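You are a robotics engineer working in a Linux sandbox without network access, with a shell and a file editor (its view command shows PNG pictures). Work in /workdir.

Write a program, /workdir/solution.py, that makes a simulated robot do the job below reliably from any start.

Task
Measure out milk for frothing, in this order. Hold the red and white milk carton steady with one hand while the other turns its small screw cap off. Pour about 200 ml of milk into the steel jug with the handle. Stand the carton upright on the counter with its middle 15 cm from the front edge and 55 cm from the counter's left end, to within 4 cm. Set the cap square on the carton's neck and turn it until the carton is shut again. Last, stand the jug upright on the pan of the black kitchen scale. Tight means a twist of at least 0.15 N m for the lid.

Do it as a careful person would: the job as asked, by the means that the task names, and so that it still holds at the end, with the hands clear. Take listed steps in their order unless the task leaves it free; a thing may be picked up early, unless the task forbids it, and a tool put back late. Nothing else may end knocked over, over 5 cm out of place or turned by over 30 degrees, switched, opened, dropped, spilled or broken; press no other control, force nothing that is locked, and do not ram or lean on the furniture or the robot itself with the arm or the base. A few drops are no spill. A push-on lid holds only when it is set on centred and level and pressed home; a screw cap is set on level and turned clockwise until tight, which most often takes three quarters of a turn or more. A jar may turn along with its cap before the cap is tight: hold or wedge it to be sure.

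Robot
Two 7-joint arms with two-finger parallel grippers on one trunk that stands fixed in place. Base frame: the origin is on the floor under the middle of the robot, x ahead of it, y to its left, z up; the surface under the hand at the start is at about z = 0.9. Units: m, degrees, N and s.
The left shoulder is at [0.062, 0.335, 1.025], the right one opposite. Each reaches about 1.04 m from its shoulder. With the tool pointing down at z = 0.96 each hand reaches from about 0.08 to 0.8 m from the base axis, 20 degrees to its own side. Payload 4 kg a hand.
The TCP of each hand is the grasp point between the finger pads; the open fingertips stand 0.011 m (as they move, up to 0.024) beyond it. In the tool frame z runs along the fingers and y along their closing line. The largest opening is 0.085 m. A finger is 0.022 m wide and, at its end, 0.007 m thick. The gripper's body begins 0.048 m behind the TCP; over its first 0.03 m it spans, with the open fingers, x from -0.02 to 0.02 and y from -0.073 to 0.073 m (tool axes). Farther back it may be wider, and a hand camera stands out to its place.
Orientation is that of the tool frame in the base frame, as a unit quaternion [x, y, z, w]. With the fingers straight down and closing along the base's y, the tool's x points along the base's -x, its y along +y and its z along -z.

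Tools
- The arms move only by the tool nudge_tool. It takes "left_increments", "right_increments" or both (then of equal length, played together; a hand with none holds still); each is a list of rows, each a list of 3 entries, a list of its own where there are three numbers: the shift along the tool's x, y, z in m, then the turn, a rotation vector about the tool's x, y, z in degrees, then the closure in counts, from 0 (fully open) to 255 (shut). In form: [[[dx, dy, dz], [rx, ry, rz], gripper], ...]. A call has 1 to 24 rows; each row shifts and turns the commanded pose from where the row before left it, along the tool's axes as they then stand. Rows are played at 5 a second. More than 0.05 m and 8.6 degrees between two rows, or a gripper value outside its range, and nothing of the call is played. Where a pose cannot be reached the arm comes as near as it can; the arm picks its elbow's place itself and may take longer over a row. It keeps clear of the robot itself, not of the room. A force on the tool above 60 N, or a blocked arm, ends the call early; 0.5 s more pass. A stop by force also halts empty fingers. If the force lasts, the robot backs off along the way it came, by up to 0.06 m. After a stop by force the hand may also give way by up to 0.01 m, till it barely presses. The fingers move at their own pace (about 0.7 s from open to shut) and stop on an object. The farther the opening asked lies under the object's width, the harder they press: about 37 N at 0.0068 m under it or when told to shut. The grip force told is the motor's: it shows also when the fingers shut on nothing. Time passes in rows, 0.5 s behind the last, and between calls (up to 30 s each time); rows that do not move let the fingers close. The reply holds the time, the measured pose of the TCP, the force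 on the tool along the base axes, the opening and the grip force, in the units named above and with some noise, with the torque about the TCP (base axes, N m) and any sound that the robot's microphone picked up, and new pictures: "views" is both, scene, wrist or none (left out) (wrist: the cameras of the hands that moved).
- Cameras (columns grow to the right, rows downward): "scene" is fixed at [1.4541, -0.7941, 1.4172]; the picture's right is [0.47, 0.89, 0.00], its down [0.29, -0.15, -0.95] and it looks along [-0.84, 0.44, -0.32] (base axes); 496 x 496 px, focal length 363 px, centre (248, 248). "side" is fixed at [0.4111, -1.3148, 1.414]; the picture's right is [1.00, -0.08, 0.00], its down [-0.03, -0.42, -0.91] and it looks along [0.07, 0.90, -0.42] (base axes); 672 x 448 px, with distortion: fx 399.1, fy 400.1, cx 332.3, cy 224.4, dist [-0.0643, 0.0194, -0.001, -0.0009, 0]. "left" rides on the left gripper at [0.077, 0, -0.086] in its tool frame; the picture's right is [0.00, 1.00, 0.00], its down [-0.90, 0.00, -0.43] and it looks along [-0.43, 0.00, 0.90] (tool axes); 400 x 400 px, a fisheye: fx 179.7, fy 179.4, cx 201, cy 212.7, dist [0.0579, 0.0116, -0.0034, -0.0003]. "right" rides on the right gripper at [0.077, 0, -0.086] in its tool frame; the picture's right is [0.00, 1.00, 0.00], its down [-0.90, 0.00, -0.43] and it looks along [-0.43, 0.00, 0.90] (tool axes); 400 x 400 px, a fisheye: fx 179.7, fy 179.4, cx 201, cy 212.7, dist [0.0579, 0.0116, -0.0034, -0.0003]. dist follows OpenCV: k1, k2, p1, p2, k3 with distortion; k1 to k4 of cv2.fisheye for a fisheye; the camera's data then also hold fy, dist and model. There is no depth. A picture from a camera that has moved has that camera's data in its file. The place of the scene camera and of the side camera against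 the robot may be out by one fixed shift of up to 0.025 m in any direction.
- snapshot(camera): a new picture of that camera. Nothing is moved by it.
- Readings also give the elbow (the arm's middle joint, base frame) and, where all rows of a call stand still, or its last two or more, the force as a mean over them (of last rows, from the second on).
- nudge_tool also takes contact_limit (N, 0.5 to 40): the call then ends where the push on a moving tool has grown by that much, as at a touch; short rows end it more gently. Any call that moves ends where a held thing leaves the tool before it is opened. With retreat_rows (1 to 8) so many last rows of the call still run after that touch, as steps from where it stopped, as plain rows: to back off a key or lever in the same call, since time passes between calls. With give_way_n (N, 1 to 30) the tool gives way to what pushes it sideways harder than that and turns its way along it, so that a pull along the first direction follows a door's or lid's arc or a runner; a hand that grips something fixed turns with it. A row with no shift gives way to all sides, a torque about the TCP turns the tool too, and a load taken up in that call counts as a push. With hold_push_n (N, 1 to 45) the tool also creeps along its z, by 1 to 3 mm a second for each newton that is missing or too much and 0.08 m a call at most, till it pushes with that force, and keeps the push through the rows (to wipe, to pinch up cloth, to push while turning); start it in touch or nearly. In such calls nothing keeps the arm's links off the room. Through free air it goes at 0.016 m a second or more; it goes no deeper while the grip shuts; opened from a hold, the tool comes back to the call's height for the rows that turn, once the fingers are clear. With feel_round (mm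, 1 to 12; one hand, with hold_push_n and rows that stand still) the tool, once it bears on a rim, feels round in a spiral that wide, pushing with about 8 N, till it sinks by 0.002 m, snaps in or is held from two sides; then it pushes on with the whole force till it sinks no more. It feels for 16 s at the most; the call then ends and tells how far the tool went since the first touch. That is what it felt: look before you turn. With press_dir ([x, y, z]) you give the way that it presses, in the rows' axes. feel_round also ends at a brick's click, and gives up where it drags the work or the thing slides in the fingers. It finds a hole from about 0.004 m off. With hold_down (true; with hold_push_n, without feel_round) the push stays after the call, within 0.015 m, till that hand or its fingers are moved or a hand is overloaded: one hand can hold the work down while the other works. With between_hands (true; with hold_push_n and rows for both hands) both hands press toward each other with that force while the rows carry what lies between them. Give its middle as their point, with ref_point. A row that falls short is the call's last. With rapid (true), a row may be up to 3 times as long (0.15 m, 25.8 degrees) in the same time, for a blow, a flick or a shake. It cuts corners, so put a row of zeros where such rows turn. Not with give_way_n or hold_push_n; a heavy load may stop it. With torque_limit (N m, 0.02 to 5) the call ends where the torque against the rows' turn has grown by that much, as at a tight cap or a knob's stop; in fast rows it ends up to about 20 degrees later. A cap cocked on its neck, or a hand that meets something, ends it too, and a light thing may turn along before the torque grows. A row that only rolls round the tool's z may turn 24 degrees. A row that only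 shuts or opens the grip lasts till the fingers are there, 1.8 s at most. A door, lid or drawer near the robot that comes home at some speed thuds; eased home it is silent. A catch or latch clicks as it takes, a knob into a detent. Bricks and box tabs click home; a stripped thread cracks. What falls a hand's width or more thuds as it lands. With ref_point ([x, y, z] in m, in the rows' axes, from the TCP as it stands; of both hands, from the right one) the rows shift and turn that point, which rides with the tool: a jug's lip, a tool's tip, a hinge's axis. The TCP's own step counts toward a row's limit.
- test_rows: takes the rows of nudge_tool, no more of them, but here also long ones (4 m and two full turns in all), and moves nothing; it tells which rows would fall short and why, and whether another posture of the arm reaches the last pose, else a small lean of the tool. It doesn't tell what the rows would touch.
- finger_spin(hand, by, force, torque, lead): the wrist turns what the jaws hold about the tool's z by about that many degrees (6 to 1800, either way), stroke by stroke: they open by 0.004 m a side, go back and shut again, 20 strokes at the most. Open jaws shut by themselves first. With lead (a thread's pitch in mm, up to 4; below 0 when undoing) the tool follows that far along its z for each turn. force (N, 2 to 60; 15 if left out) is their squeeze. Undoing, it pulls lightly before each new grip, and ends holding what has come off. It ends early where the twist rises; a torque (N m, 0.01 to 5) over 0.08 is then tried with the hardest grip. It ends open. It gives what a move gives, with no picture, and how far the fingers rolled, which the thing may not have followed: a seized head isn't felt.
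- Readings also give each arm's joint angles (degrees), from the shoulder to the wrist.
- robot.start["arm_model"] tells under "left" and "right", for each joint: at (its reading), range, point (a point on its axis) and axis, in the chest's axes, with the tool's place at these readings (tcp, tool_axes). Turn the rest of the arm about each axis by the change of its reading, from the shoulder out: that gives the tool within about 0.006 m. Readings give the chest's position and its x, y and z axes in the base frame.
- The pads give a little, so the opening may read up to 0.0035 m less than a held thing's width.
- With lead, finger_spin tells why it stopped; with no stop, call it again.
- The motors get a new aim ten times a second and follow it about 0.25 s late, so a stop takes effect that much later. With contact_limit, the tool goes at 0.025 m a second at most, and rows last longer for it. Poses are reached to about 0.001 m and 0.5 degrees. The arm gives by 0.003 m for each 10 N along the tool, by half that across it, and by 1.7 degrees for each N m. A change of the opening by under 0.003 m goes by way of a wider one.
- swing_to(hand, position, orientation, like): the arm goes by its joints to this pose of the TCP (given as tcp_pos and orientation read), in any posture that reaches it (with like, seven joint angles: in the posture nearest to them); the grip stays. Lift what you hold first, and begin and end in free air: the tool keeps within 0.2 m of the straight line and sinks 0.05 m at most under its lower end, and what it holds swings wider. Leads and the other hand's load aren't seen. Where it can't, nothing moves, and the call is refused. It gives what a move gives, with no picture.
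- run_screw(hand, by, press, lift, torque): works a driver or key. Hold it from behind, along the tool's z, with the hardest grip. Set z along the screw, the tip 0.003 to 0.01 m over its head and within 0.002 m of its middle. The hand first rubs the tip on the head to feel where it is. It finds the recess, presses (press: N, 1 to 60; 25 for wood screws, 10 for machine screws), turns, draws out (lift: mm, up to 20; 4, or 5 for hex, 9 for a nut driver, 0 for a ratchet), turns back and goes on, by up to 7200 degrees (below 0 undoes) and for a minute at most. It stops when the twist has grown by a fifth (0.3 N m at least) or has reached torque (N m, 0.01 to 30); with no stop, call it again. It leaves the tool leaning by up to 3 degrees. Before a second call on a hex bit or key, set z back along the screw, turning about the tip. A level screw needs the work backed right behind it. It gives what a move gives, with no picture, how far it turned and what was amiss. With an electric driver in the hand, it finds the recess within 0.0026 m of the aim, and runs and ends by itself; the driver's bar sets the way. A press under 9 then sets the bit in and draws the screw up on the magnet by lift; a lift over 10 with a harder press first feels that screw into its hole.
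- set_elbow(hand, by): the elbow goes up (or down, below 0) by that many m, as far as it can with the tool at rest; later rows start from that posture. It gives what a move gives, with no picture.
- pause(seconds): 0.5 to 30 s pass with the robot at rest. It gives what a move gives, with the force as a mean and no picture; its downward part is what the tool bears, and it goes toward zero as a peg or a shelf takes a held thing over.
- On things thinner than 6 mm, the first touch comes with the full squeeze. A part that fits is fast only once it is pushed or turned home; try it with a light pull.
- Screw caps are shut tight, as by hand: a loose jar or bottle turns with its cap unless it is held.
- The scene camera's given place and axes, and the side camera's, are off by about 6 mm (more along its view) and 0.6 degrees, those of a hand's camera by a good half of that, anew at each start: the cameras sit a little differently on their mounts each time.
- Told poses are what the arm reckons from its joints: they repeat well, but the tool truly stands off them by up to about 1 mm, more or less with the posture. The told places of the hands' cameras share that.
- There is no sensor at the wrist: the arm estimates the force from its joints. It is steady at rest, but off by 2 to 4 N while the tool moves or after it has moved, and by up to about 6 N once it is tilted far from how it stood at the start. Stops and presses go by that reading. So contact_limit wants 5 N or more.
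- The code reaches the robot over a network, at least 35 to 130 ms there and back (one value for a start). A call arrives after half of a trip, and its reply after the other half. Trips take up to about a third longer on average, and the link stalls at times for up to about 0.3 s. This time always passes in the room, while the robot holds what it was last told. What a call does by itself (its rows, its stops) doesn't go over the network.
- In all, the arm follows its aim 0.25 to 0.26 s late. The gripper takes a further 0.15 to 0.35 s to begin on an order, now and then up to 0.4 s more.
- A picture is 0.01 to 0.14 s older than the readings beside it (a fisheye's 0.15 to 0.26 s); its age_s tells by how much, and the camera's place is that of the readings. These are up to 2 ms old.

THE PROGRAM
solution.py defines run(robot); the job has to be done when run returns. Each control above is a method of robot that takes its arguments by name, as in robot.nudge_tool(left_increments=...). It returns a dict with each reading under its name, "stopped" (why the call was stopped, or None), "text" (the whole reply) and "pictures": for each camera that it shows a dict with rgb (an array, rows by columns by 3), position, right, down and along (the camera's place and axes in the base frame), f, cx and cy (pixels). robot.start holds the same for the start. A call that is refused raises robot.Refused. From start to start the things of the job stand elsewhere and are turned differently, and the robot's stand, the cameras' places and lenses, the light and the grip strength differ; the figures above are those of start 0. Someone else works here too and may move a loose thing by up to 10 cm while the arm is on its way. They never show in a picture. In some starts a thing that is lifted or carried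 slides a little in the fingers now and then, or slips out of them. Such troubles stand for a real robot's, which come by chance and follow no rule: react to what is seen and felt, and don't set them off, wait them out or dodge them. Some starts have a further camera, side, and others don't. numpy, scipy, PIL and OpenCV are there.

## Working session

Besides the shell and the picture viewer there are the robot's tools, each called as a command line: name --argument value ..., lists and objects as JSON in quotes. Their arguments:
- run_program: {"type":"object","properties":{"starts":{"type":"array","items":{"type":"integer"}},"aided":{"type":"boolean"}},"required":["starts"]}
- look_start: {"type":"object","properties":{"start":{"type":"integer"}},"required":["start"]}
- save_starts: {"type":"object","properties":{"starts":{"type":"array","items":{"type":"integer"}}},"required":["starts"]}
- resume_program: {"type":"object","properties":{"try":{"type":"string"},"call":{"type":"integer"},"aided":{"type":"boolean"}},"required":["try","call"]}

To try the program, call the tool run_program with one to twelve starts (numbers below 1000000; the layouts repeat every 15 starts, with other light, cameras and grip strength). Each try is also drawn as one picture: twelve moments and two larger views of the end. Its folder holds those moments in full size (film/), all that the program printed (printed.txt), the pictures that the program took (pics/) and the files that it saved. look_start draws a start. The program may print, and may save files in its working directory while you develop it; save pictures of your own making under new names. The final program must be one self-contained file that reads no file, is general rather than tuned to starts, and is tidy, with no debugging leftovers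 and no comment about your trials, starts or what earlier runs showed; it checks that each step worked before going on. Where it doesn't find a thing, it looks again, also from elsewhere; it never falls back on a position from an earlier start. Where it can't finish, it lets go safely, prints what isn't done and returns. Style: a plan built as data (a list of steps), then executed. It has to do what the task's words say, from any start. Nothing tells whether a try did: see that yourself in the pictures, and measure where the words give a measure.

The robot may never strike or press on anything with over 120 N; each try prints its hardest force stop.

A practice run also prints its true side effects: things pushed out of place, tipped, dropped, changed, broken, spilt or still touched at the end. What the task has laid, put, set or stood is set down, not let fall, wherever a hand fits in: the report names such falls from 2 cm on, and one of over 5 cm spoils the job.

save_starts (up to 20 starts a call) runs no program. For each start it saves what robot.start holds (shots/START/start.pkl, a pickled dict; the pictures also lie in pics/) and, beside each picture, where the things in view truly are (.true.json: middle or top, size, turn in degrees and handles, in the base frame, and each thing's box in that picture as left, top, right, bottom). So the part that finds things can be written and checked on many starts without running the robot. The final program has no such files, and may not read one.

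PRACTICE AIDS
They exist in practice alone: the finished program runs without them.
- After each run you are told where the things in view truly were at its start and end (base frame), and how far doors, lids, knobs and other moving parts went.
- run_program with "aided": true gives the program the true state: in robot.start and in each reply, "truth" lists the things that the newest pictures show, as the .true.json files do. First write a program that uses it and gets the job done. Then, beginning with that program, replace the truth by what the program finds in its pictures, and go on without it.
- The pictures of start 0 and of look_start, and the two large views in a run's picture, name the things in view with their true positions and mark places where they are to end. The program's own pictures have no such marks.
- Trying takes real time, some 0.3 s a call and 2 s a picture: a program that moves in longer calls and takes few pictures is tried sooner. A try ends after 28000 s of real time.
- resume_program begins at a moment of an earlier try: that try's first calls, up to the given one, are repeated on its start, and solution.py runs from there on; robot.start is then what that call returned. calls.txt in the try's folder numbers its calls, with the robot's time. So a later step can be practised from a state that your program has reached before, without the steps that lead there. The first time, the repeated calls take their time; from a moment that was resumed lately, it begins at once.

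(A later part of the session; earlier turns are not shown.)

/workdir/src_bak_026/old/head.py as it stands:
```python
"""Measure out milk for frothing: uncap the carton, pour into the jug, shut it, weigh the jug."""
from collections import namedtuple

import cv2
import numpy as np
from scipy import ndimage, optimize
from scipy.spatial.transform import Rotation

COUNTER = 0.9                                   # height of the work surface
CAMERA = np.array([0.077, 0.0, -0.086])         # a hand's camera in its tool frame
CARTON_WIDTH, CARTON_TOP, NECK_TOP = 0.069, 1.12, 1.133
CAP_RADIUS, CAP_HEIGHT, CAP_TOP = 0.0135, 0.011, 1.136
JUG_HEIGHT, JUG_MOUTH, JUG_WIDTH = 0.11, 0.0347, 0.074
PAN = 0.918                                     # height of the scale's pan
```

View /workdir/v/a.png

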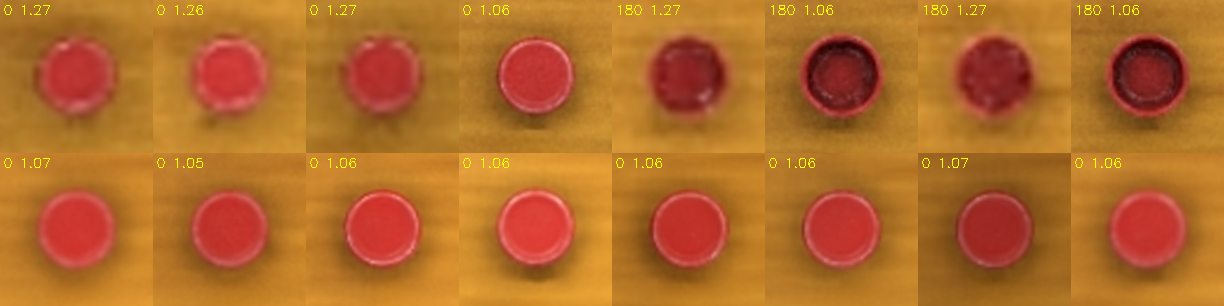

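```bash
cd /workdir && wc -l src/*.py && cat src/head.py src/job.py
```

```text
  131 src/a1.py
   27 src/cam.py
   58 src/dev.py
   19 src/e1.py
   50 src/e2.py
   15 src/e3.py
   23 src/e4.py
   17 src/e5.py
   24 src/e6.py
   25 src/e7.py
  157 src/hand.py
   47 src/head.py
  534 src/job.py
   47 src/kin.py
   71 src/lib0.py
  105 src/motion.py
  220 src/vision.py
   19 src/x1.py
   19 src/x2.py
   39 src/x3.py
 1647 total
"""Measure out milk for frothing: uncap the carton, pour into the jug, shut the carton, weigh the jug.

The left hand holds and tips the carton. The right hand does the rest, and its camera finds the
things. Lengths are in metres, angles in degrees, places in the base frame.
"""
import itertools
import re
from collections import namedtuple

import cv2
import numpy as np
from scipy import ndimage, optimize
from scipy.spatial.transform import Rotation

# Sizes, and heights of things that stand on the counter.
COUNTER, PAN = 0.9, 0.918
CARTON_WIDTH, CARTON_TOP, NECK_TOP = 0.069, 1.12, 1.133
CAP_RADIUS, CAP_HEIGHT, CAP_TOP = 0.0135, 0.011, 1.136
JUG_MOUTH, JUG_TOP, JUG_TAPER = 0.0347, 1.01, 0.17
CAMERA = np.array([0.077, 0.0, -0.086])     # a hand's camera in its tool frame
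RIGHT_SHOULDER = np.array([0.062, -0.335])

# Heights of the TCP, and the clearance under what is carried.
CAP_Z, HOLD_Z, OVERHEAD_Z = 0.9245, 1.02, 1.19
CARTON_LIFT, JUG_LIFT = 0.025, 0.012

# The way that the left hand points as it pours, the jug's handle then, and the right hand at the scale.
POUR_AZIMUTH, HANDLE_AZIMUTH, PAN_AZIMUTH = -25.0, 45.0, 15.0

# Each stop of the pouring path: the carton's tilt, how far its spout is short of the jug's middle,
# the spout's height, and the degrees a row on the way there. The milk runs until it is level with
# the spout, so the last tilt sets the amount.
Stop = namedtuple("Stop", "tilt short z pace")
POUR_PATH = (Stop(0, 0.14, 1.16, 4), Stop(25, 0.075, 1.155, 4), Stop(45, 0.035, 1.115, 4), Stop(58, 0.024, 1.083, 4),
             Stop(66, 0.02, 1.066, 3), Stop(74, 0.02, 1.059, 1), Stop(81, 0.02, 1.055, 1))
AMOUNT, FULL_TILT, ML_PER_DEGREE = 200.0, 83.1, 29.0
FULL_LEVEL, ML_PER_METRE = COUNTER + 0.043, 4700.0

TRIES = 8


class Setback(Exception):
    """Something did not go as planned."""


class Bump(Setback):
    """A hand ran into something."""


# ---------------------------------------------------------------- the job

LEFT_PARK, LEFT_PARK_POSTURE = pose([0.2, 0.12], 1.22, -55), (50, -7, -5, 81, 0, 106, 0)
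LEFT_WATCH = pose([0.2, 0.22], 1.53, -15, 58)
LEFT_HOLD_POSTURE = (67, 28, -1, 120, -26, -62, 12)
RIGHT_POSTURE = (0, -4, 0, 70, 0, 98, 0)

# Round the TCP of an upright hand at azimuth 0: the backs of its half-open fingers, and its camera.
HAND_FOOTPRINT = np.array([(0, 0.06, 0), (0, -0.06, 0), (-0.035, 0, 0), (0.09, 0.045, 0), (0.09, -0.045, 0)])

# Gripping from above: the TCP's height, how far back the fingers are clear, how high to lift,
# the turn after which the grip repeats, and by how much it may be askew.
TopGrip = namedtuple("TopGrip", "z clearance lift period skews")
TOP_GRIPS = {CARTON.name: TopGrip(1.094, 0.08, CARTON_LIFT, 90, (0,)),
             JUG.name: TopGrip(0.99, 0.06, JUG_LIFT, 180, (0, 14, -14, 25, -25))}


class Job:
    """The steps of the task, and what has been found out so far."""

    def __init__(self, robot):
        self.left, self.right = Hand(robot, "left"), Hand(robot, "right")
        self.left_is_out = False
        self.edge, self.end = None, None    # x of the counter's front edge, y of its left end
        self.seen = {}
        self.print_at_grip, self.slide = None, None
        self.tilt = FULL_TILT

    def spot(self, from_edge, from_end):
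        return np.array([self.edge + from_edge, self.end - from_end])

    @property
    def pouring_place(self):
        return np.array([0.525, self.end - 0.32])

    def get_ready(self):
        self.left.swing(LEFT_PARK, LEFT_PARK_POSTURE)
        self.right.swing(lookout(-0.33), RIGHT_POSTURE)

    # Looking

    def fly(self, goal):
        """Take the right hand to a pose, over whatever stands in between."""
        if np.linalg.norm(goal[:2] - self.right.aim[:2]) < 0.1:
            self.right.go(goal)
        else:
            self.right.go(overhead(self.right.aim), overhead(goal), goal)

    def scan(self, what, lookouts, measure, enough):
        """Measure from one lookout after another until the result is clear enough."""
        for y in lookouts:
            self.fly(lookout(y))
            found = measure(self.right.look())
            if found[-1] >= enough:
                return found
        raise Setback(f"{what} is not to be seen")

    def inspect(self, thing, near):
        """Look at a place from above. True if the thing is there. Only for a cap with room round it
        does the hand go down between the things."""
        for _ in range(2):
            distance, outward = np.linalg.norm(near - RIGHT_SHOULDER), bearing(RIGHT_SHOULDER, near)
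            if thing is JUG:
                self.fly(eye(near, JUG_TOP + 0.2, outward, np.interp(distance, [0.66, 0.78], [15, 32])))
            elif thing is CAP:
                self.fly(eye(near, CAP.top + 0.15, 0))
            elif distance > 0.58:
                self.fly(eye(near, CARTON_TOP + 0.16, outward, 25))
            else:
                self.fly(eye(near, CARTON_TOP + 0.15, 0))
            seen = locate(self.right.look(), thing, near)
            if seen.quality < thing.sure:
                return False
            self.seen[thing.name] = seen
            if np.linalg.norm(seen.xy - near) < 0.012:
                break
            near = seen.xy
        return True

    def has_room(self, thing, xy):
        """The jug belongs left of the carton and the cap right of it, where the hand has room."""
        if thing is JUG:
            return xy[1] > self.seen[CARTON.name].xy[1] + 0.13
        if thing is CAP:
            return all(xy < self.spot(0.21, 0.75)) and xy[1] < self.seen[CARTON.name].xy[1] - 0.13
        return True

    def find(self, thing):
        """Where a thing stands now. If it is not where it last was, the counter is searched."""
        if thing.name in self.seen and self.inspect(thing, self.seen[thing.name].xy):
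            return self.seen[thing.name]
        for y in thing.lookouts:
            self.fly(lookout(y))
            guesses = search(self.right.look(), thing.look, thing.top, [self.edge + 0.02, y - 0.3],
                             [self.edge + 0.29, min(y + 0.33, self.end - 0.04)], 0.003)
            places = [guess.xy for guess in guesses if guess.quality > 0.42 and self.has_room(thing, guess.xy)]
            if any(self.inspect(thing, place) for place in places[:3]):
                return self.seen[thing.name]
        raise Setback(f"the {thing.name} is not to be seen")

    def confirm(self, thing, within=0.007, enough=0.28):
        """Check, without moving a hand, that a thing stands where it should."""
        last, hand = self.seen[thing.name], self.left if thing is SCALE else self.right
        seen = refine(hand.look(), thing.look, thing.top, last.xy, last.yaw)
        if seen.quality < enough or np.linalg.norm(seen.xy - last.xy) > within:
            raise Setback(f"the {thing.name} is not where it was")

    def find_edge(self):
        grid = level_grid([0.25, -0.55], [0.6, -0.1], COUNTER, 0.003)
        point, _ = self.scan("the counter's front edge", CARTON.lookouts,
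                             lambda view: strongest_step(view, brightness, grid), 0.5)
        self.edge = point[0]

    def find_end(self):
        grid = level_grid([self.edge + 0.06, 0.05], [self.edge + 0.26, 0.55], COUNTER, 0.003).swapaxes(0, 1)
        point, _ = self.scan("the counter's left end", (0.0, 0.06, -0.06),
                             lambda view: strongest_step(view, lambda rgb: -woodiness(rgb), grid), 0.3)
        self.end = point[1]

    def calibrate(self):
        """Find how the right camera sits on its mount, from the carton seen three ways round."""
        self.right.camera_shift = np.zeros(3)
        if np.linalg.norm(self.find(CARTON).xy - RIGHT_SHOULDER) > 0.52:
            self.stage_carton()
        near, sights = self.seen[CARTON.name].xy, []
        for azimuth in (0, -80, 80):
            self.right.go(eye(near, CARTON_TOP + 0.15, azimuth))
            view = self.right.look()
            sights.append((self.right.turn, view.position[2] - CARTON_TOP, locate(view, CARTON, near)))
        shift, disagreement = camera_error(sights)
        if disagreement > 0.002 or min(seen.quality for _, _, seen in sights) < CARTON.sure:
            raise Setback("the looks at the carton disagree")
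        self.right.camera_shift = shift

    # Moving things with the right hand

    def put_down(self, hand, height):
        """Stand the load where it is, let go of it and note its new place."""
        thing = hand.load
        if hand.holds():
            hand.settle(height)
        self.seen[thing.name] = Seen(hand.place[:2], self.seen[thing.name].yaw if thing is JUG else 0, 1, 0)
        hand.let_go()

    def plan_shift(self, thing, place, yaw):
        """A grip from above and the pose to set down in, turned as far toward yaw as the arm allows."""
        seen, style = self.seen[thing.name], TOP_GRIPS[thing.name]
        outward, back = bearing(RIGHT_SHOULDER, seen.xy), [0, 0, -style.clearance - 0.015]
        for tilt, share in itertools.product((0, 20, 35), (1, 0.5, 0)):
            turn = share * wrap(yaw - seen.yaw, thing.look.period)
            azimuths = [seen.yaw + skew + part for skew in style.skews for part in range(-360, 361, style.period)]
            azimuths = [a for a in azimuths if -140 < a < 200 and (tilt == 0 or abs(a - outward) <= 75)]
            azimuths.sort(key=lambda a: abs(a + turn / 2 - outward) + 2 * abs(wrap(a - seen.yaw, style.period)))
            for azimuth in azimuths:
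                grip, goal = pose(seen.xy, style.z, azimuth, tilt), pose(place, style.z, azimuth + turn, tilt)
                if self.right.reaches(shifted(grip, back), grip, goal, shifted(goal, back)):
                    return grip, goal
        raise Setback(f"the {thing.name} is out of reach")

    def shift(self, thing, place, yaw):
        """Move a thing over the counter, gripped from above. If it slips it is put down on the way."""
        style, (grip, goal) = TOP_GRIPS[thing.name], self.plan_shift(thing, place, yaw)
        self.right.go(*[shifted(grip, [0, 0, -style.clearance - extra]) for extra in (0.015, 0)])
        self.confirm(thing)
        self.right.take(thing, grip)
        for stop in (grip, *between(grip, goal, 0.06, 60)):
            self.right.carry(raised(stop, style.lift), step=0.015, turn=7.0)
            if self.right.has_slipped():
                break
        self.put_down(self.right, style.z)
        self.right.back_off(style.clearance + 0.01)

    def stage_carton(self):
        """Stand the carton where the left hand can take it: clear of the jug, one side toward that hand."""
        for _ in range(TRIES):
            carton = self.find(CARTON)
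            off = np.abs([*(carton.xy - self.spot(0.15, 0.595)), wrap(carton.yaw - 45, 90)])
            if all(off < [0.025, 0.055, 10]):
                return
            self.shift(CARTON, self.spot(0.14, 0.63), 45)
        raise Setback("the carton does not stay where it is put")

    def stage_jug(self):
        """Stand the jug where the left hand can pour into it, its handle pointing away."""
        for _ in range(TRIES):
            jug = self.find(JUG)
            if np.linalg.norm(jug.xy - self.pouring_place) < 0.015 and abs(wrap(jug.yaw - HANDLE_AZIMUTH)) < 12:
                return
            self.shift(JUG, self.pouring_place, HANDLE_AZIMUTH)
        raise Setback("the jug does not stay where it is put")

    # The carton in the left hand

    def hold_carton(self):
        """Take the standing carton from the side, with the right camera watching."""
        carton = self.find(CARTON)
        grip = pose(carton.xy, HOLD_Z, -45 + wrap(carton.yaw + 45, 90), 90)
        self.left.swing(raised(shifted(grip, [0, 0, -0.15]), 0.12), LEFT_HOLD_POSTURE)
        self.left_is_out = True
        self.confirm(CARTON)
        self.left.go(shifted(grip, [0, 0, -0.065]))
        self.confirm(CARTON)
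        self.left.take(CARTON, grip)
        self.print_at_grip, self.slide = self.left.look_at_load(), Slide(0.0, 0.0, 0.0, 1.0)

    def regrip_carton(self):
        """Let the carton stand by itself, then take it again at the usual height."""
        self.put_down(self.left, HOLD_Z + self.slide.down)
        self.left.go(pose(self.left.aim, HOLD_Z, self.left.aim[3], 90), step=0.012)
        self.left.take(CARTON, self.left.aim)
        self.watch_slide()

    def watch_slide(self):
        """See how far the carton has slid in the fingers. A little is made up for, more is a setback."""
        self.slide = carton_slide(self.print_at_grip, self.left.look_at_load())
        if self.slide.quality < 0.6 or any(np.abs(self.slide[:3]) > [0.03, 6, 0.005]):
            raise Setback("the carton has shifted in the fingers")

    def carry_carton(self, xy, azimuth):
        """Carry the carton upright in short legs, gripping it afresh if it has slid down far."""
        start, goal = pose(self.left.aim, HOLD_Z, self.left.aim[3], 90), pose(xy, HOLD_Z, azimuth, 90)
        for stop in between(start, goal, 0.1, 90):
            if self.slide.down > 0.012:
                self.regrip_carton()
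            up = CARTON_LIFT + self.slide.down
            self.left.carry(raised(start, up), raised(stop, up))
            self.watch_slide()
            start = stop

    def tipped(self, stop):
        """The left hand's pose for a stop of the pouring path."""
        xy = self.seen[JUG.name].xy - stop.short * heading(POUR_AZIMUTH + 90)
        return shifted(pose(xy, stop.z, POUR_AZIMUTH, 90, -stop.tilt), [HOLD_Z + self.slide.down - NECK_TOP, 0, 0])

    def tip_back(self):
        """Bring the carton upright again, back along the pouring path."""
        stops = [self.tipped(stop) for stop in POUR_PATH if stop.tilt < -self.left.aim[5]]
        if stops:
            self.left.go(*stops[::-1], step=0.015, turn=5.0)

    def pour(self):
        """Tip the carton over the jug stop by stop, checking both on the way, and very slowly at the last."""
        jug = self.seen[JUG.name]
        self.fly(eye(jug.xy + 0.115 * heading(POUR_AZIMUTH), 1.33, POUR_AZIMUTH + 90, 25))
        self.confirm(JUG)
        self.carry_carton(self.tipped(POUR_PATH[0])[:2], POUR_AZIMUTH)
        if self.slide.down > 0.012:
            self.regrip_carton()
        for stop in POUR_PATH:
            self.left.carry(self.tipped(stop), turn=stop.pace)
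            self.watch_slide()
            if stop.tilt < 60:
                self.confirm(JUG)
        self.left.carry(self.tipped(POUR_PATH[-1]._replace(tilt=self.tilt)), turn=0.06)
        self.tip_back()
        self.left.check_grip()

    def stand_carton(self):
        """Stand the carton at its place, and go on holding it there for the cap."""
        goal = self.spot(0.15, 0.55)
        self.watch_slide()
        if self.left.place[2] > HOLD_Z + 0.01 or np.linalg.norm(self.left.place[:2] - goal) > 0.015:
            self.carry_carton(goal, -45)
            self.regrip_carton()
        if np.linalg.norm(self.find(CARTON).xy - goal) > 0.02:
            raise Setback("the carton is not at its place")

    def release_carton(self):
        """Take both hands clear of the standing carton."""
        self.fly(lookout(-0.48))
        if self.left_is_out:
            self.left.let_go()
            self.left.back_off(0.065)
            self.left.go(raised(shifted(self.left.aim, [0, 0, -0.045]), 0.14))
            self.left.swing(LEFT_PARK, LEFT_PARK_POSTURE)
            self.left_is_out = False

    def leave_carton(self):
        """Let go of the carton and see that it stands at its place."""
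        self.release_carton()
        if np.linalg.norm(self.find(CARTON).xy - self.spot(0.15, 0.55)) > 0.025:
            raise Setback("the carton is not at its place")

    # The milk

    def milk_in_jug(self):
        """Millilitres in the jug, judged by the milk's level, or None if that can't be made out."""
        jug = self.seen[JUG.name]
        for azimuth in (30, 50):
            self.fly(eye(jug.xy - 0.085 * heading(azimuth), 1.21, azimuth, 35))
            view = self.right.look()
            rim = refine(view, JUG_LOOK, JUG_TOP, jug.xy, jug.yaw)
            level, clearness = milk_level(view, rim.xy)
            if rim.quality > JUG.sure and clearness > 0.022:
                return AMOUNT + (level - FULL_LEVEL) * ML_PER_METRE
        return None

    def top_up(self):
        """Pour again, a little more steeply, while the jug is clearly short."""
        for _ in range(TRIES):
            amount = self.milk_in_jug()
            if amount is None:
                print("The milk's level could not be seen; the amount rests on the carton's tilt alone.")
                return
            if amount > 0.86 * AMOUNT:
                print(f"The jug holds about {amount:.0f} ml.")
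                return
            self.tilt += min((AMOUNT - amount) / ML_PER_DEGREE, 1.5)
            self.pour()
            self.stand_carton()
        raise Setback("the jug stays short of milk")

    # The cap

    def cap_is_on(self):
        carton = self.find(CARTON)
        return is_capped(self.right.look(), carton.xy)

    def uncap(self):
        """Turn the cap off the held carton and lay it aside."""
        for _ in range(TRIES):
            if not self.cap_is_on():
                break
            grip = pose(self.seen[CARTON.name].xy, CAP_TOP + 0.011, 0)
            self.right.closure = 125
            self.right.go(raised(grip, 0.035), grip, step=0.02)
            reason, _ = self.right.spin(-540)
            if "come off" in reason:
                self.right.load = CAP
                self.lay_cap()
                break
            self.right.jaws(125)
            self.right.back_off(0.035)
        else:
            raise Setback(f"the cap does not come off: {reason}")
        self.find(CAP)

    def lay_cap(self):
        """Lay the cap on the counter, to the right of the carton."""
        place = pose(self.spot(0.12, max(0.79, self.end - self.seen[CARTON.name].xy[1] + 0.15)), CAP_Z, 0)
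        self.right.carry(overhead(self.right.aim), step=0.01)
        self.right.carry(overhead(place), raised(place, 0.015), step=0.03, turn=7.0)
        self.put_down(self.right, CAP_Z + 0.003)
        self.right.back_off(0.05)

    def plan_pick(self, xy):
        """A grip on the cap that keeps the fingers and the camera off the things round it."""
        others = np.array([self.seen[thing.name].xy for thing in (CARTON, JUG)])
        for azimuth in (0, -45, 45, -90, 90, -135, 135, 180):
            grip, corners = pose(xy, CAP_Z, azimuth), xy + turned(HAND_FOOTPRINT, azimuth)[:, :2]
            clear = np.linalg.norm(corners[:, None] - others, axis=2).min() > 0.065
            if clear and corners[:, 0].max() < self.edge + 0.28 and self.right.reaches(overhead(grip), grip):
                return grip
        raise Setback("the cap lies where the hand has no room")

    def fetch_cap(self):
        """Bring a stray cap to where it belongs, first standing the carton aside if that is in the way."""
        for _ in range(TRIES):
            if self.cap_is_on():
                return
            cap = self.find(STRAY_CAP).xy
            if self.has_room(CAP, cap):
                return
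            if np.linalg.norm(cap - self.seen[CARTON.name].xy) < 0.125:
                asides = self.spot(0.14, 0.46), self.spot(0.14, 0.74)
                self.shift(CARTON, max(asides, key=lambda aside: np.linalg.norm(aside - cap)), 45)
            else:
                grip = self.plan_pick(cap)
                self.right.closure = 110
                self.right.go(overhead(grip))
                self.right.take(CAP, grip)
                self.lay_cap()
        raise Setback("the cap does not stay where it is put")

    def recap(self):
        """Fetch the cap, feel it on to the neck and turn it until the twist says that it is tight."""
        neck = self.find(CARTON).xy
        grip = pose(self.find(CAP).xy, CAP_Z, 0)
        self.right.closure = 110
        self.right.go(raised(grip, 0.025))
        self.right.take(CAP, grip)
        seat = pose(neck, CAP_TOP + 0.0165, 0)
        self.right.carry(overhead(grip), overhead(seat), raised(seat, 0.012), step=0.03)
        self.right.feel(raised(seat, -0.003), 0.002, 6)
        if self.right.place[2] > seat[2] + 0.002:
            self.right.feel_round()
        self.right.check_grip()
        if self.right.place[2] > seat[2] + 0.003:
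            raise Setback("the cap does not sit on the neck")
        self.right.load, rolled = None, 0.0
        for _ in range(2):
            reason, further = self.right.spin(540, torque=0.3)
            rolled += further
            if reason:
                break
        self.right.back_off(0.04)
        self.right.closure = 0
        if "torque asked" not in reason or rolled < 150:
            raise Setback(f"the cap did not go tight on its thread: {reason}")
        if not self.cap_is_on():
            raise Setback("the cap is not on the carton")

    # The scale

    def find_pan(self):
        """The jug's place on the pan: near its middle, with room for the handle toward the wall.
        The left camera, which watches the scale from here on, notes where it sees it."""
        low, high = self.spot(0.15, 0.45), self.spot(0.6, 0.05)
        scale = self.scan("the scale", SCALE.lookouts,
                          lambda view: search(view, SCALE.look, PAN, low, high, 0.004)[0], SCALE.sure)
        self.seen[SCALE.name] = refine(self.left.look(), SCALE.look, PAN, scale.xy, scale.yaw)
        return scale.xy + turned([0.012, -0.008, 0], scale.yaw)[:2]

    def carry_jug(self, stop):
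        """One short leg with the full jug, making up for what it has slid."""
        goal = raised(stop, JUG_LIFT + self.right.sag())
        self.right.carry(np.r_[self.right.aim[:2], goal[2], self.right.aim[3:]], goal)

    def bring_jug(self, pan):
        """Take the jug up to the scale's front, then over its display on to the pan."""
        jug, in_front = self.find(JUG), pan - [0.18, 0]
        in_lane = all(self.pouring_place - 0.02 < jug.xy) and all(jug.xy < in_front + 0.02)
        if not in_lane or abs(jug.yaw - HANDLE_AZIMUTH) > 15:
            self.stage_jug()
        grip, on_pan = jug_grip(self.seen[JUG.name].xy, COUNTER), jug_grip(pan, PAN, PAN_AZIMUTH)
        self.right.go(raised(shifted(grip, [0, 0, -0.075]), 0.05))
        self.confirm(JUG)
        self.right.take(JUG, grip)
        for stop in (grip, *between(grip, jug_grip(in_front, COUNTER), 0.05, 90), jug_grip(in_front, PAN)):
            self.carry_jug(stop)
            if self.right.has_slipped():
                raise Setback("the jug has slid in the fingers")
        self.confirm(SCALE, within=0.015, enough=0.45)
        for stop in between(jug_grip(in_front, PAN), on_pan, 0.032, 90):
            self.carry_jug(stop)
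        self.put_down(self.right, on_pan[2])
        self.right.back_off(0.07)

    def weigh(self):
        """Bring the jug on to the pan and see it standing there."""
        self.left.go(LEFT_WATCH)
        pan = self.find_pan()
        if np.linalg.norm(self.seen[JUG.name].xy - pan) > 0.025:
            self.bring_jug(pan)
        self.right.go(eye(pan - 0.14 * heading(PAN_AZIMUTH), 1.2, PAN_AZIMUTH, 50))
        self.seen[JUG.name] = Seen(pan, HANDLE_AZIMUTH + PAN_AZIMUTH, 1, 0)
        self.confirm(JUG_ON_PAN, within=0.02)

    # Getting clear

    def withdraw(self):
        """Take both empty hands back over the counter's front."""
        right = self.right
        right.let_go()
        if right.aim[2] < OVERHEAD_Z - 0.02:
            right.feel(shifted(right.aim, [0, 0, -0.06]), 0.02, 20)
        if not self.left_is_out:
            self.left.go(LEFT_WATCH)
            right.go(pose(overhead(right.aim, 1.22, 0.42), 1.22, right.aim[3], min(right.aim[4], 20)))
            right.swing(lookout(-0.33), RIGHT_POSTURE)
            self.left.swing(LEFT_PARK, LEFT_PARK_POSTURE)
        self.release_carton()

    def recover(self):
        """After a setback, put down whatever is held, upright, and take both hands clear."""
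        left, right = self.left, self.right
        if left.load and left.holds():
            self.tip_back()
            self.slide = carton_slide(self.print_at_grip, left.look_at_load())
            if abs(self.slide.pitch) > 4:
                left.go(pose(left.aim, left.aim[2] + 0.01, left.aim[3], 90 - np.clip(self.slide.pitch, -10, 22)))
        if left.load:
            self.put_down(left, HOLD_Z)
        if right.load is CAP and right.holds():
            self.lay_cap()
        elif right.load:
            self.put_down(right, right.rest_height)
        if right.aim is not None:
            self.withdraw()


# Each step: what it achieves, its action, and what has to be set up again before a new try.
Step = namedtuple("Step", "aim action again")
REHOLD = (Job.stage_carton, Job.hold_carton)
RESTAGE = (Job.stage_carton, Job.stage_jug, Job.hold_carton)
PLAN = [
    Step("get the arms ready", Job.get_ready, ()),
    Step("find the counter's front edge", Job.find_edge, ()),
    Step("find the counter's left end", Job.find_end, ()),
    Step("find the carton", Job.calibrate, ()),
    Step("stand the carton ready", Job.stage_carton, ()),
    Step("stand the jug ready", Job.stage_jug, ()),
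    Step("hold the carton steady", Job.hold_carton, (Job.stage_carton,)),
    Step("turn the cap off", Job.uncap, (Job.fetch_cap, *REHOLD)),
    Step("pour the milk into the jug", Job.pour, RESTAGE),
    Step("stand the carton at its place", Job.stand_carton, REHOLD),
    Step("check the amount of milk", Job.top_up, (*RESTAGE, Job.stand_carton)),
    Step("screw the cap on tight", Job.recap, (Job.fetch_cap, *REHOLD, Job.stand_carton, Job.uncap)),
    Step("leave the carton standing", Job.leave_carton, (*REHOLD, Job.stand_carton)),
    Step("stand the jug on the scale", Job.weigh, ()),
    Step("back away from the scale", Job.withdraw, ()),
    Step("see the carton still at its place", Job.leave_carton, (*REHOLD, Job.stand_carton)),
    Step("take the hands clear", Job.release_carton, ()),
]


def carry_out(step, job, troubles):
    """Try a step a few times, with everything put down and the hands clear after each setback.
    A second bump ends the tries."""
    actions, bumps = (step.action,), 0
    for _ in range(TRIES):
        try:
            for action in actions:
                action(job)
            return True
        except troubles as trouble:
            print(f"While trying to {step.aim}: {trouble}")
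            bumps += isinstance(trouble, Bump)
        if bumps > 1:
            break
        actions = (Job.recover, *step.again, step.action)
    return False


def run(robot):
    job, troubles = Job(robot), (Setback, robot.Refused)
    for index, step in enumerate(PLAN):
        if not carry_out(step, job, troubles):
            carry_out(Step("let go safely", Job.recover, ()), job, troubles)
            print("Not done:", "; ".join(left_over.aim for left_over in PLAN[index:]))
            return
    print("The job is done.")
```

```bash
cd /workdir && cat src/motion.py src/hand.py
```

```text
# ---------------------------------------------------------------- poses and reach

def wrap(angle, period=360.0):
    return (angle + period / 2) % period - period / 2


def heading(angle):
    """Level unit vector (x, y) at that many degrees from the base's x."""
    return np.array([np.cos(np.radians(angle)), np.sin(np.radians(angle))])


def bearing(start, end):
    return np.degrees(np.arctan2(end[1] - start[1], end[0] - start[0]))


def pose(xy, z, azimuth, tilt=0.0, roll=0.0):
    """A tool pose. The fingers lean by tilt from straight down toward azimuth; at roll 0 they
    close along a level line and the camera is on the side of the azimuth, or on top."""
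    return np.array([xy[0], xy[1], z, azimuth, tilt, roll], float)


def axes(p):
    """The tool's x, y, z of a pose, as columns."""
    return Rotation.from_euler("ZYZ", [p[3], 180.0 - p[4], 180.0 + p[5]], degrees=True).as_matrix()


def shifted(p, offset):
    """The pose moved by an offset given in its own axes."""
    return np.r_[p[:3] + axes(p) @ np.asarray(offset, float), p[3:]]


def raised(p, by):
    return p + [0, 0, by, 0, 0, 0]


def eye(xy, z, azimuth, tilt=0.0):
    """The tool pose that puts the hand's camera at a place."""
    return shifted(pose(xy, z, azimuth, tilt), -CAMERA)


def lookout(y):
    """A pose from which the camera overlooks the stretch of counter around y."""
    return eye([0.45, y], 1.37, np.interp(y, [-0.33, 0], [0, 25]), np.interp(y, [-0.33, 0], [15, 22]))


def overhead(p, z=OVERHEAD_Z, radius=0.525):
    """A pose over all that stands on the counter, as near to p as the right arm gets up there."""
    reach = p[:2] - RIGHT_SHOULDER
    xy = RIGHT_SHOULDER + reach * min(1.0, radius / np.linalg.norm(reach))
    return p if p[2] >= z - 0.01 else pose(xy, z, *p[3:])


def jug_grip(xy, floor, azimuth=0.0):
    """The right hand's pose round the jug's body, where that stands at a height."""
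    return pose(xy - 0.005 * heading(azimuth), floor + 0.068, azimuth, 72)


def between(a, b, step, turn):
    """Poses from a (left out) to b, at most step metres and turn degrees apart."""
    change = b - a
    count = max(np.linalg.norm(change[:3]) / step, np.abs(change[3:]).sum() / turn, 1)
    return list(np.linspace(a, b, int(np.ceil(count - 1e-6)) + 1)[1:])


class Kinematics:
    """One arm's geometry, for judging beforehand what it can reach."""

    def __init__(self, model, chest):
        self.zero = np.array(model["at"])
        self.low, self.high = np.array(model["range"]).T
        self.points = np.array(model["point"]) + chest
        self.joint_axes = np.array(model["axis"]) / np.linalg.norm(model["axis"], axis=1)[:, None]
        self.tcp = np.array(model["tcp"]) + chest
        self.tool = Rotation.from_matrix(np.array(model["tool_axes"]).T).as_matrix()

    def forward(self, joints):
        """The TCP, the tool's axes, and a point and the direction of each joint's axis."""
        turns = Rotation.from_rotvec(self.joint_axes * (joints - self.zero)[:, None], degrees=True)
        rot, shift, points, directions = np.eye(3), np.zeros(3), [], []
        for point, axis, turn in zip(self.points, self.joint_axes, turns.as_matrix()):
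            points.append(rot @ point + shift)
            directions.append(rot @ axis)
            shift = shift + rot @ (point - turn @ point)
            rot = rot @ turn
        return rot @ self.tcp + shift, rot @ self.tool, np.array(points), np.array(directions)

    def follow(self, joints, poses):
        """The joint angles after going through the poses, or None if that nears a joint's end."""
        joints = np.array(joints, float)
        for p in poses:
            goal = axes(p)
            for _ in range(25):
                tcp, tool, points, directions = self.forward(joints)
                miss = np.r_[p[:3] - tcp, 0.3 * Rotation.from_matrix(goal @ tool.T).as_rotvec()]
                if np.linalg.norm(miss) < 5e-4:
                    break
                jac = np.vstack([np.cross(directions, tcp - points).T, 0.3 * directions.T])
                change = np.degrees(jac.T @ np.linalg.solve(jac @ jac.T + 1e-4 * np.eye(6), miss))
                joints += change * min(1.0, 15.0 / np.abs(change).max())
                joints = np.clip(joints, self.low + [3, 3, 3, 14, 3, 3, 8], self.high - [3, 3, 3, 3, 3, 3, 8])
            else:
                return None
        return joints


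# ---------------------------------------------------------------- one hand

class Hand:
    """One arm with its gripper and camera."""

    def __init__(self, robot, side):
        self.robot, self.side = robot, side
        self.reply = robot.start
        self.arm = Kinematics(robot.start["arm_model"][side], np.array(robot.start["chest position"]))
        self.camera_shift = np.zeros(3)
        self.closure = 0
        self.aim = None
        self.load, self.rest_height, self.grip_width, self.idle_force = None, None, None, None

    def reading(self, name):
        return np.array(self.reply[f"{self.side}_{name}"], float)

    @property
    def place(self):
        return self.reading("tcp_pos")

    @property
    def turn(self):
        return Rotation.from_quat(self.reading("orientation")).as_matrix()

    def look(self):
        picture = self.robot.snapshot(camera=self.side)["pictures"][self.side]
        return View(picture, self.turn @ self.camera_shift)

    def look_at_load(self):
        """A view that is read by places in the tool frame."""
        view = self.look()
        view.position, view.axes = (view.position - self.place) @ self.turn, view.axes @ self.turn
        return view

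    def miss(self, p):
        """How far the tool is from a pose, 1 degree counting as 1 mm."""
        angle = np.degrees(Rotation.from_matrix(self.turn.T @ axes(p)).magnitude())
        return max(np.linalg.norm(self.place - p[:3]), 0.001 * angle)

    def route(self, stops, step, turn):
        return [p for a, b in zip([self.aim, *stops], stops) for p in between(a, b, step, turn)]

    def reaches(self, *stops):
        return self.arm.follow(self.reading("joint angles"), self.route(stops, 0.1, 30)) is not None

    def play(self, poses, **options):
        """Go through closely spaced poses. Returns why it stopped early, or None."""
        for first in range(0, len(poses), 24):
            part, rows = poses[first:first + 24], []
            place, turn = self.place, self.turn
            for p in part:
                goal = axes(p)
                rows.append([(turn.T @ (p[:3] - place)).tolist(),
                             Rotation.from_matrix(turn.T @ goal).as_rotvec(degrees=True).tolist(),
                             self.closure])
                place, turn = p[:3], goal
            self.reply = self.robot.nudge_tool(**{f"{self.side}_increments": rows}, **options)
            if self.reply["stopped"] or self.miss(part[-1]) > 0.012:
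                self.aim = np.r_[self.place, min([self.aim, *part], key=self.miss)[3:]]
                return self.reply["stopped"] or "it falls short"
            self.aim = part[-1]
        return None

    def swing(self, goal, posture):
        """Go by the joints to a pose, in the posture nearest to the given one."""
        self.reply = self.robot.swing_to(hand=self.side, position=goal[:3].tolist(), like=list(posture),
                                         orientation=Rotation.from_matrix(axes(goal)).as_quat().tolist())
        self.aim = goal
        if self.reply["stopped"] or self.miss(goal) > 0.012:
            raise Setback(f"the {self.side} hand did not get to its place: {self.reply['stopped']}")

    def go(self, *stops, step=0.04, turn=7.0):
        """Move through free air."""
        stopped = self.play(self.route(stops, step, turn))
        if stopped:
            raise (Bump if "passed its limit" in stopped else Setback)(f"the {self.side} hand was held up: {stopped}")

    def feel(self, goal, step, limit):
        """Move slowly toward a pose. True if the hand met something on the way."""
        return self.play(self.route([goal], step, 4.0), contact_limit=limit) is not None

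    def feel_round(self):
        """Press the load lightly on a rim and circle until it sinks in."""
        still = [[[0, 0, 0], [0, 0, 0], self.closure]] * 2
        self.reply = self.robot.nudge_tool(**{f"{self.side}_increments": still}, hold_push_n=8, feel_round=4)
        self.aim = np.r_[self.place, self.aim[3:]]

    def jaws(self, closure):
        self.closure = closure
        self.reply = self.robot.nudge_tool(**{f"{self.side}_increments": [[[0, 0, 0], [0, 0, 0], closure]]})

    def holds(self):
        """Whether the load is in the fingers. A slack grip gets a second to take hold again."""
        if self.reading("grasp_force") < 8:
            self.reply = self.robot.pause(seconds=1.0)
        return self.reading("grasp_force") >= 8 and abs(self.reading("width") - self.load.width) < 0.006

    def check_grip(self):
        if not self.holds():
            raise Setback(f"the {self.load.name} is not in the {self.side} hand")

    def take(self, thing, grip):
        """Move in on a standing thing and close on it."""
        if self.feel(grip, 0.02, 10):
            raise Setback(f"the {self.side} hand met something on its way to the {thing.name}")
        self.jaws(255)
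        self.load, self.rest_height = thing, grip[2]
        if not self.holds():
            self.let_go()
            raise Setback(f"the {self.side} hand did not get hold of the {thing.name}")
        self.grip_width, self.idle_force = self.reading("width"), self.reading("ft_force")[2]

    def sag(self):
        """How far the jug, which narrows upward, has slid down in the fingers."""
        return max(self.grip_width - self.reading("width"), 0.0) / JUG_TAPER

    def has_slipped(self):
        """Whether the load has slid down far. Of the carton, the counter then takes the weight."""
        if self.load is JUG:
            return self.sag() > 0.012
        return self.reading("ft_force")[2] > self.idle_force - 3.5

    def carry(self, *stops, step=0.012, turn=5.0):
        """Move gently with a load, and see that it is still held."""
        self.go(*stops, step=step, turn=turn)
        self.check_grip()

    def settle(self, height):
        """Lower the load until it stands. A touch above the expected height has to repeat."""
        last = height
        for _ in range(TRIES):
            self.feel(np.r_[self.aim[:2], height - 0.004, self.aim[3:]], 0.004, 8 if self.load is CARTON else 6)
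            if self.place[2] < height or abs(self.place[2] - last) < 0.003:
                return
            last = self.place[2]
            self.go(raised(self.aim, 0.004))
        raise Setback(f"the {self.load.name} does not come to stand")

    def let_go(self):
        self.jaws(0)
        self.load = None

    def back_off(self, distance):
        self.go(shifted(self.aim, [0, 0, -distance]), step=0.025)

    def spin(self, by, **options):
        """Turn the cap under the upright tool. Returns why it ended and how far the fingers rolled."""
        self.reply = self.robot.finger_spin(hand=self.side, by=by, force=30, lead=3 * np.sign(by), **options)
        rough = self.reading("joint angles")[6] + bearing(RIGHT_SHOULDER, self.place)
        y = self.turn[:, 1]
        self.aim = pose(self.place, self.place[2], rough + wrap(np.degrees(np.arctan2(y[0], -y[1])) - rough))
        self.closure = 255 if self.reading("grasp_force") >= 8 else 125
        rolled = re.search(r"fingers rolled: -?([\d.]+)", self.reply["text"])
        return self.reply["stopped"] or "", float(rolled.group(1)) if rolled else 0.0
```

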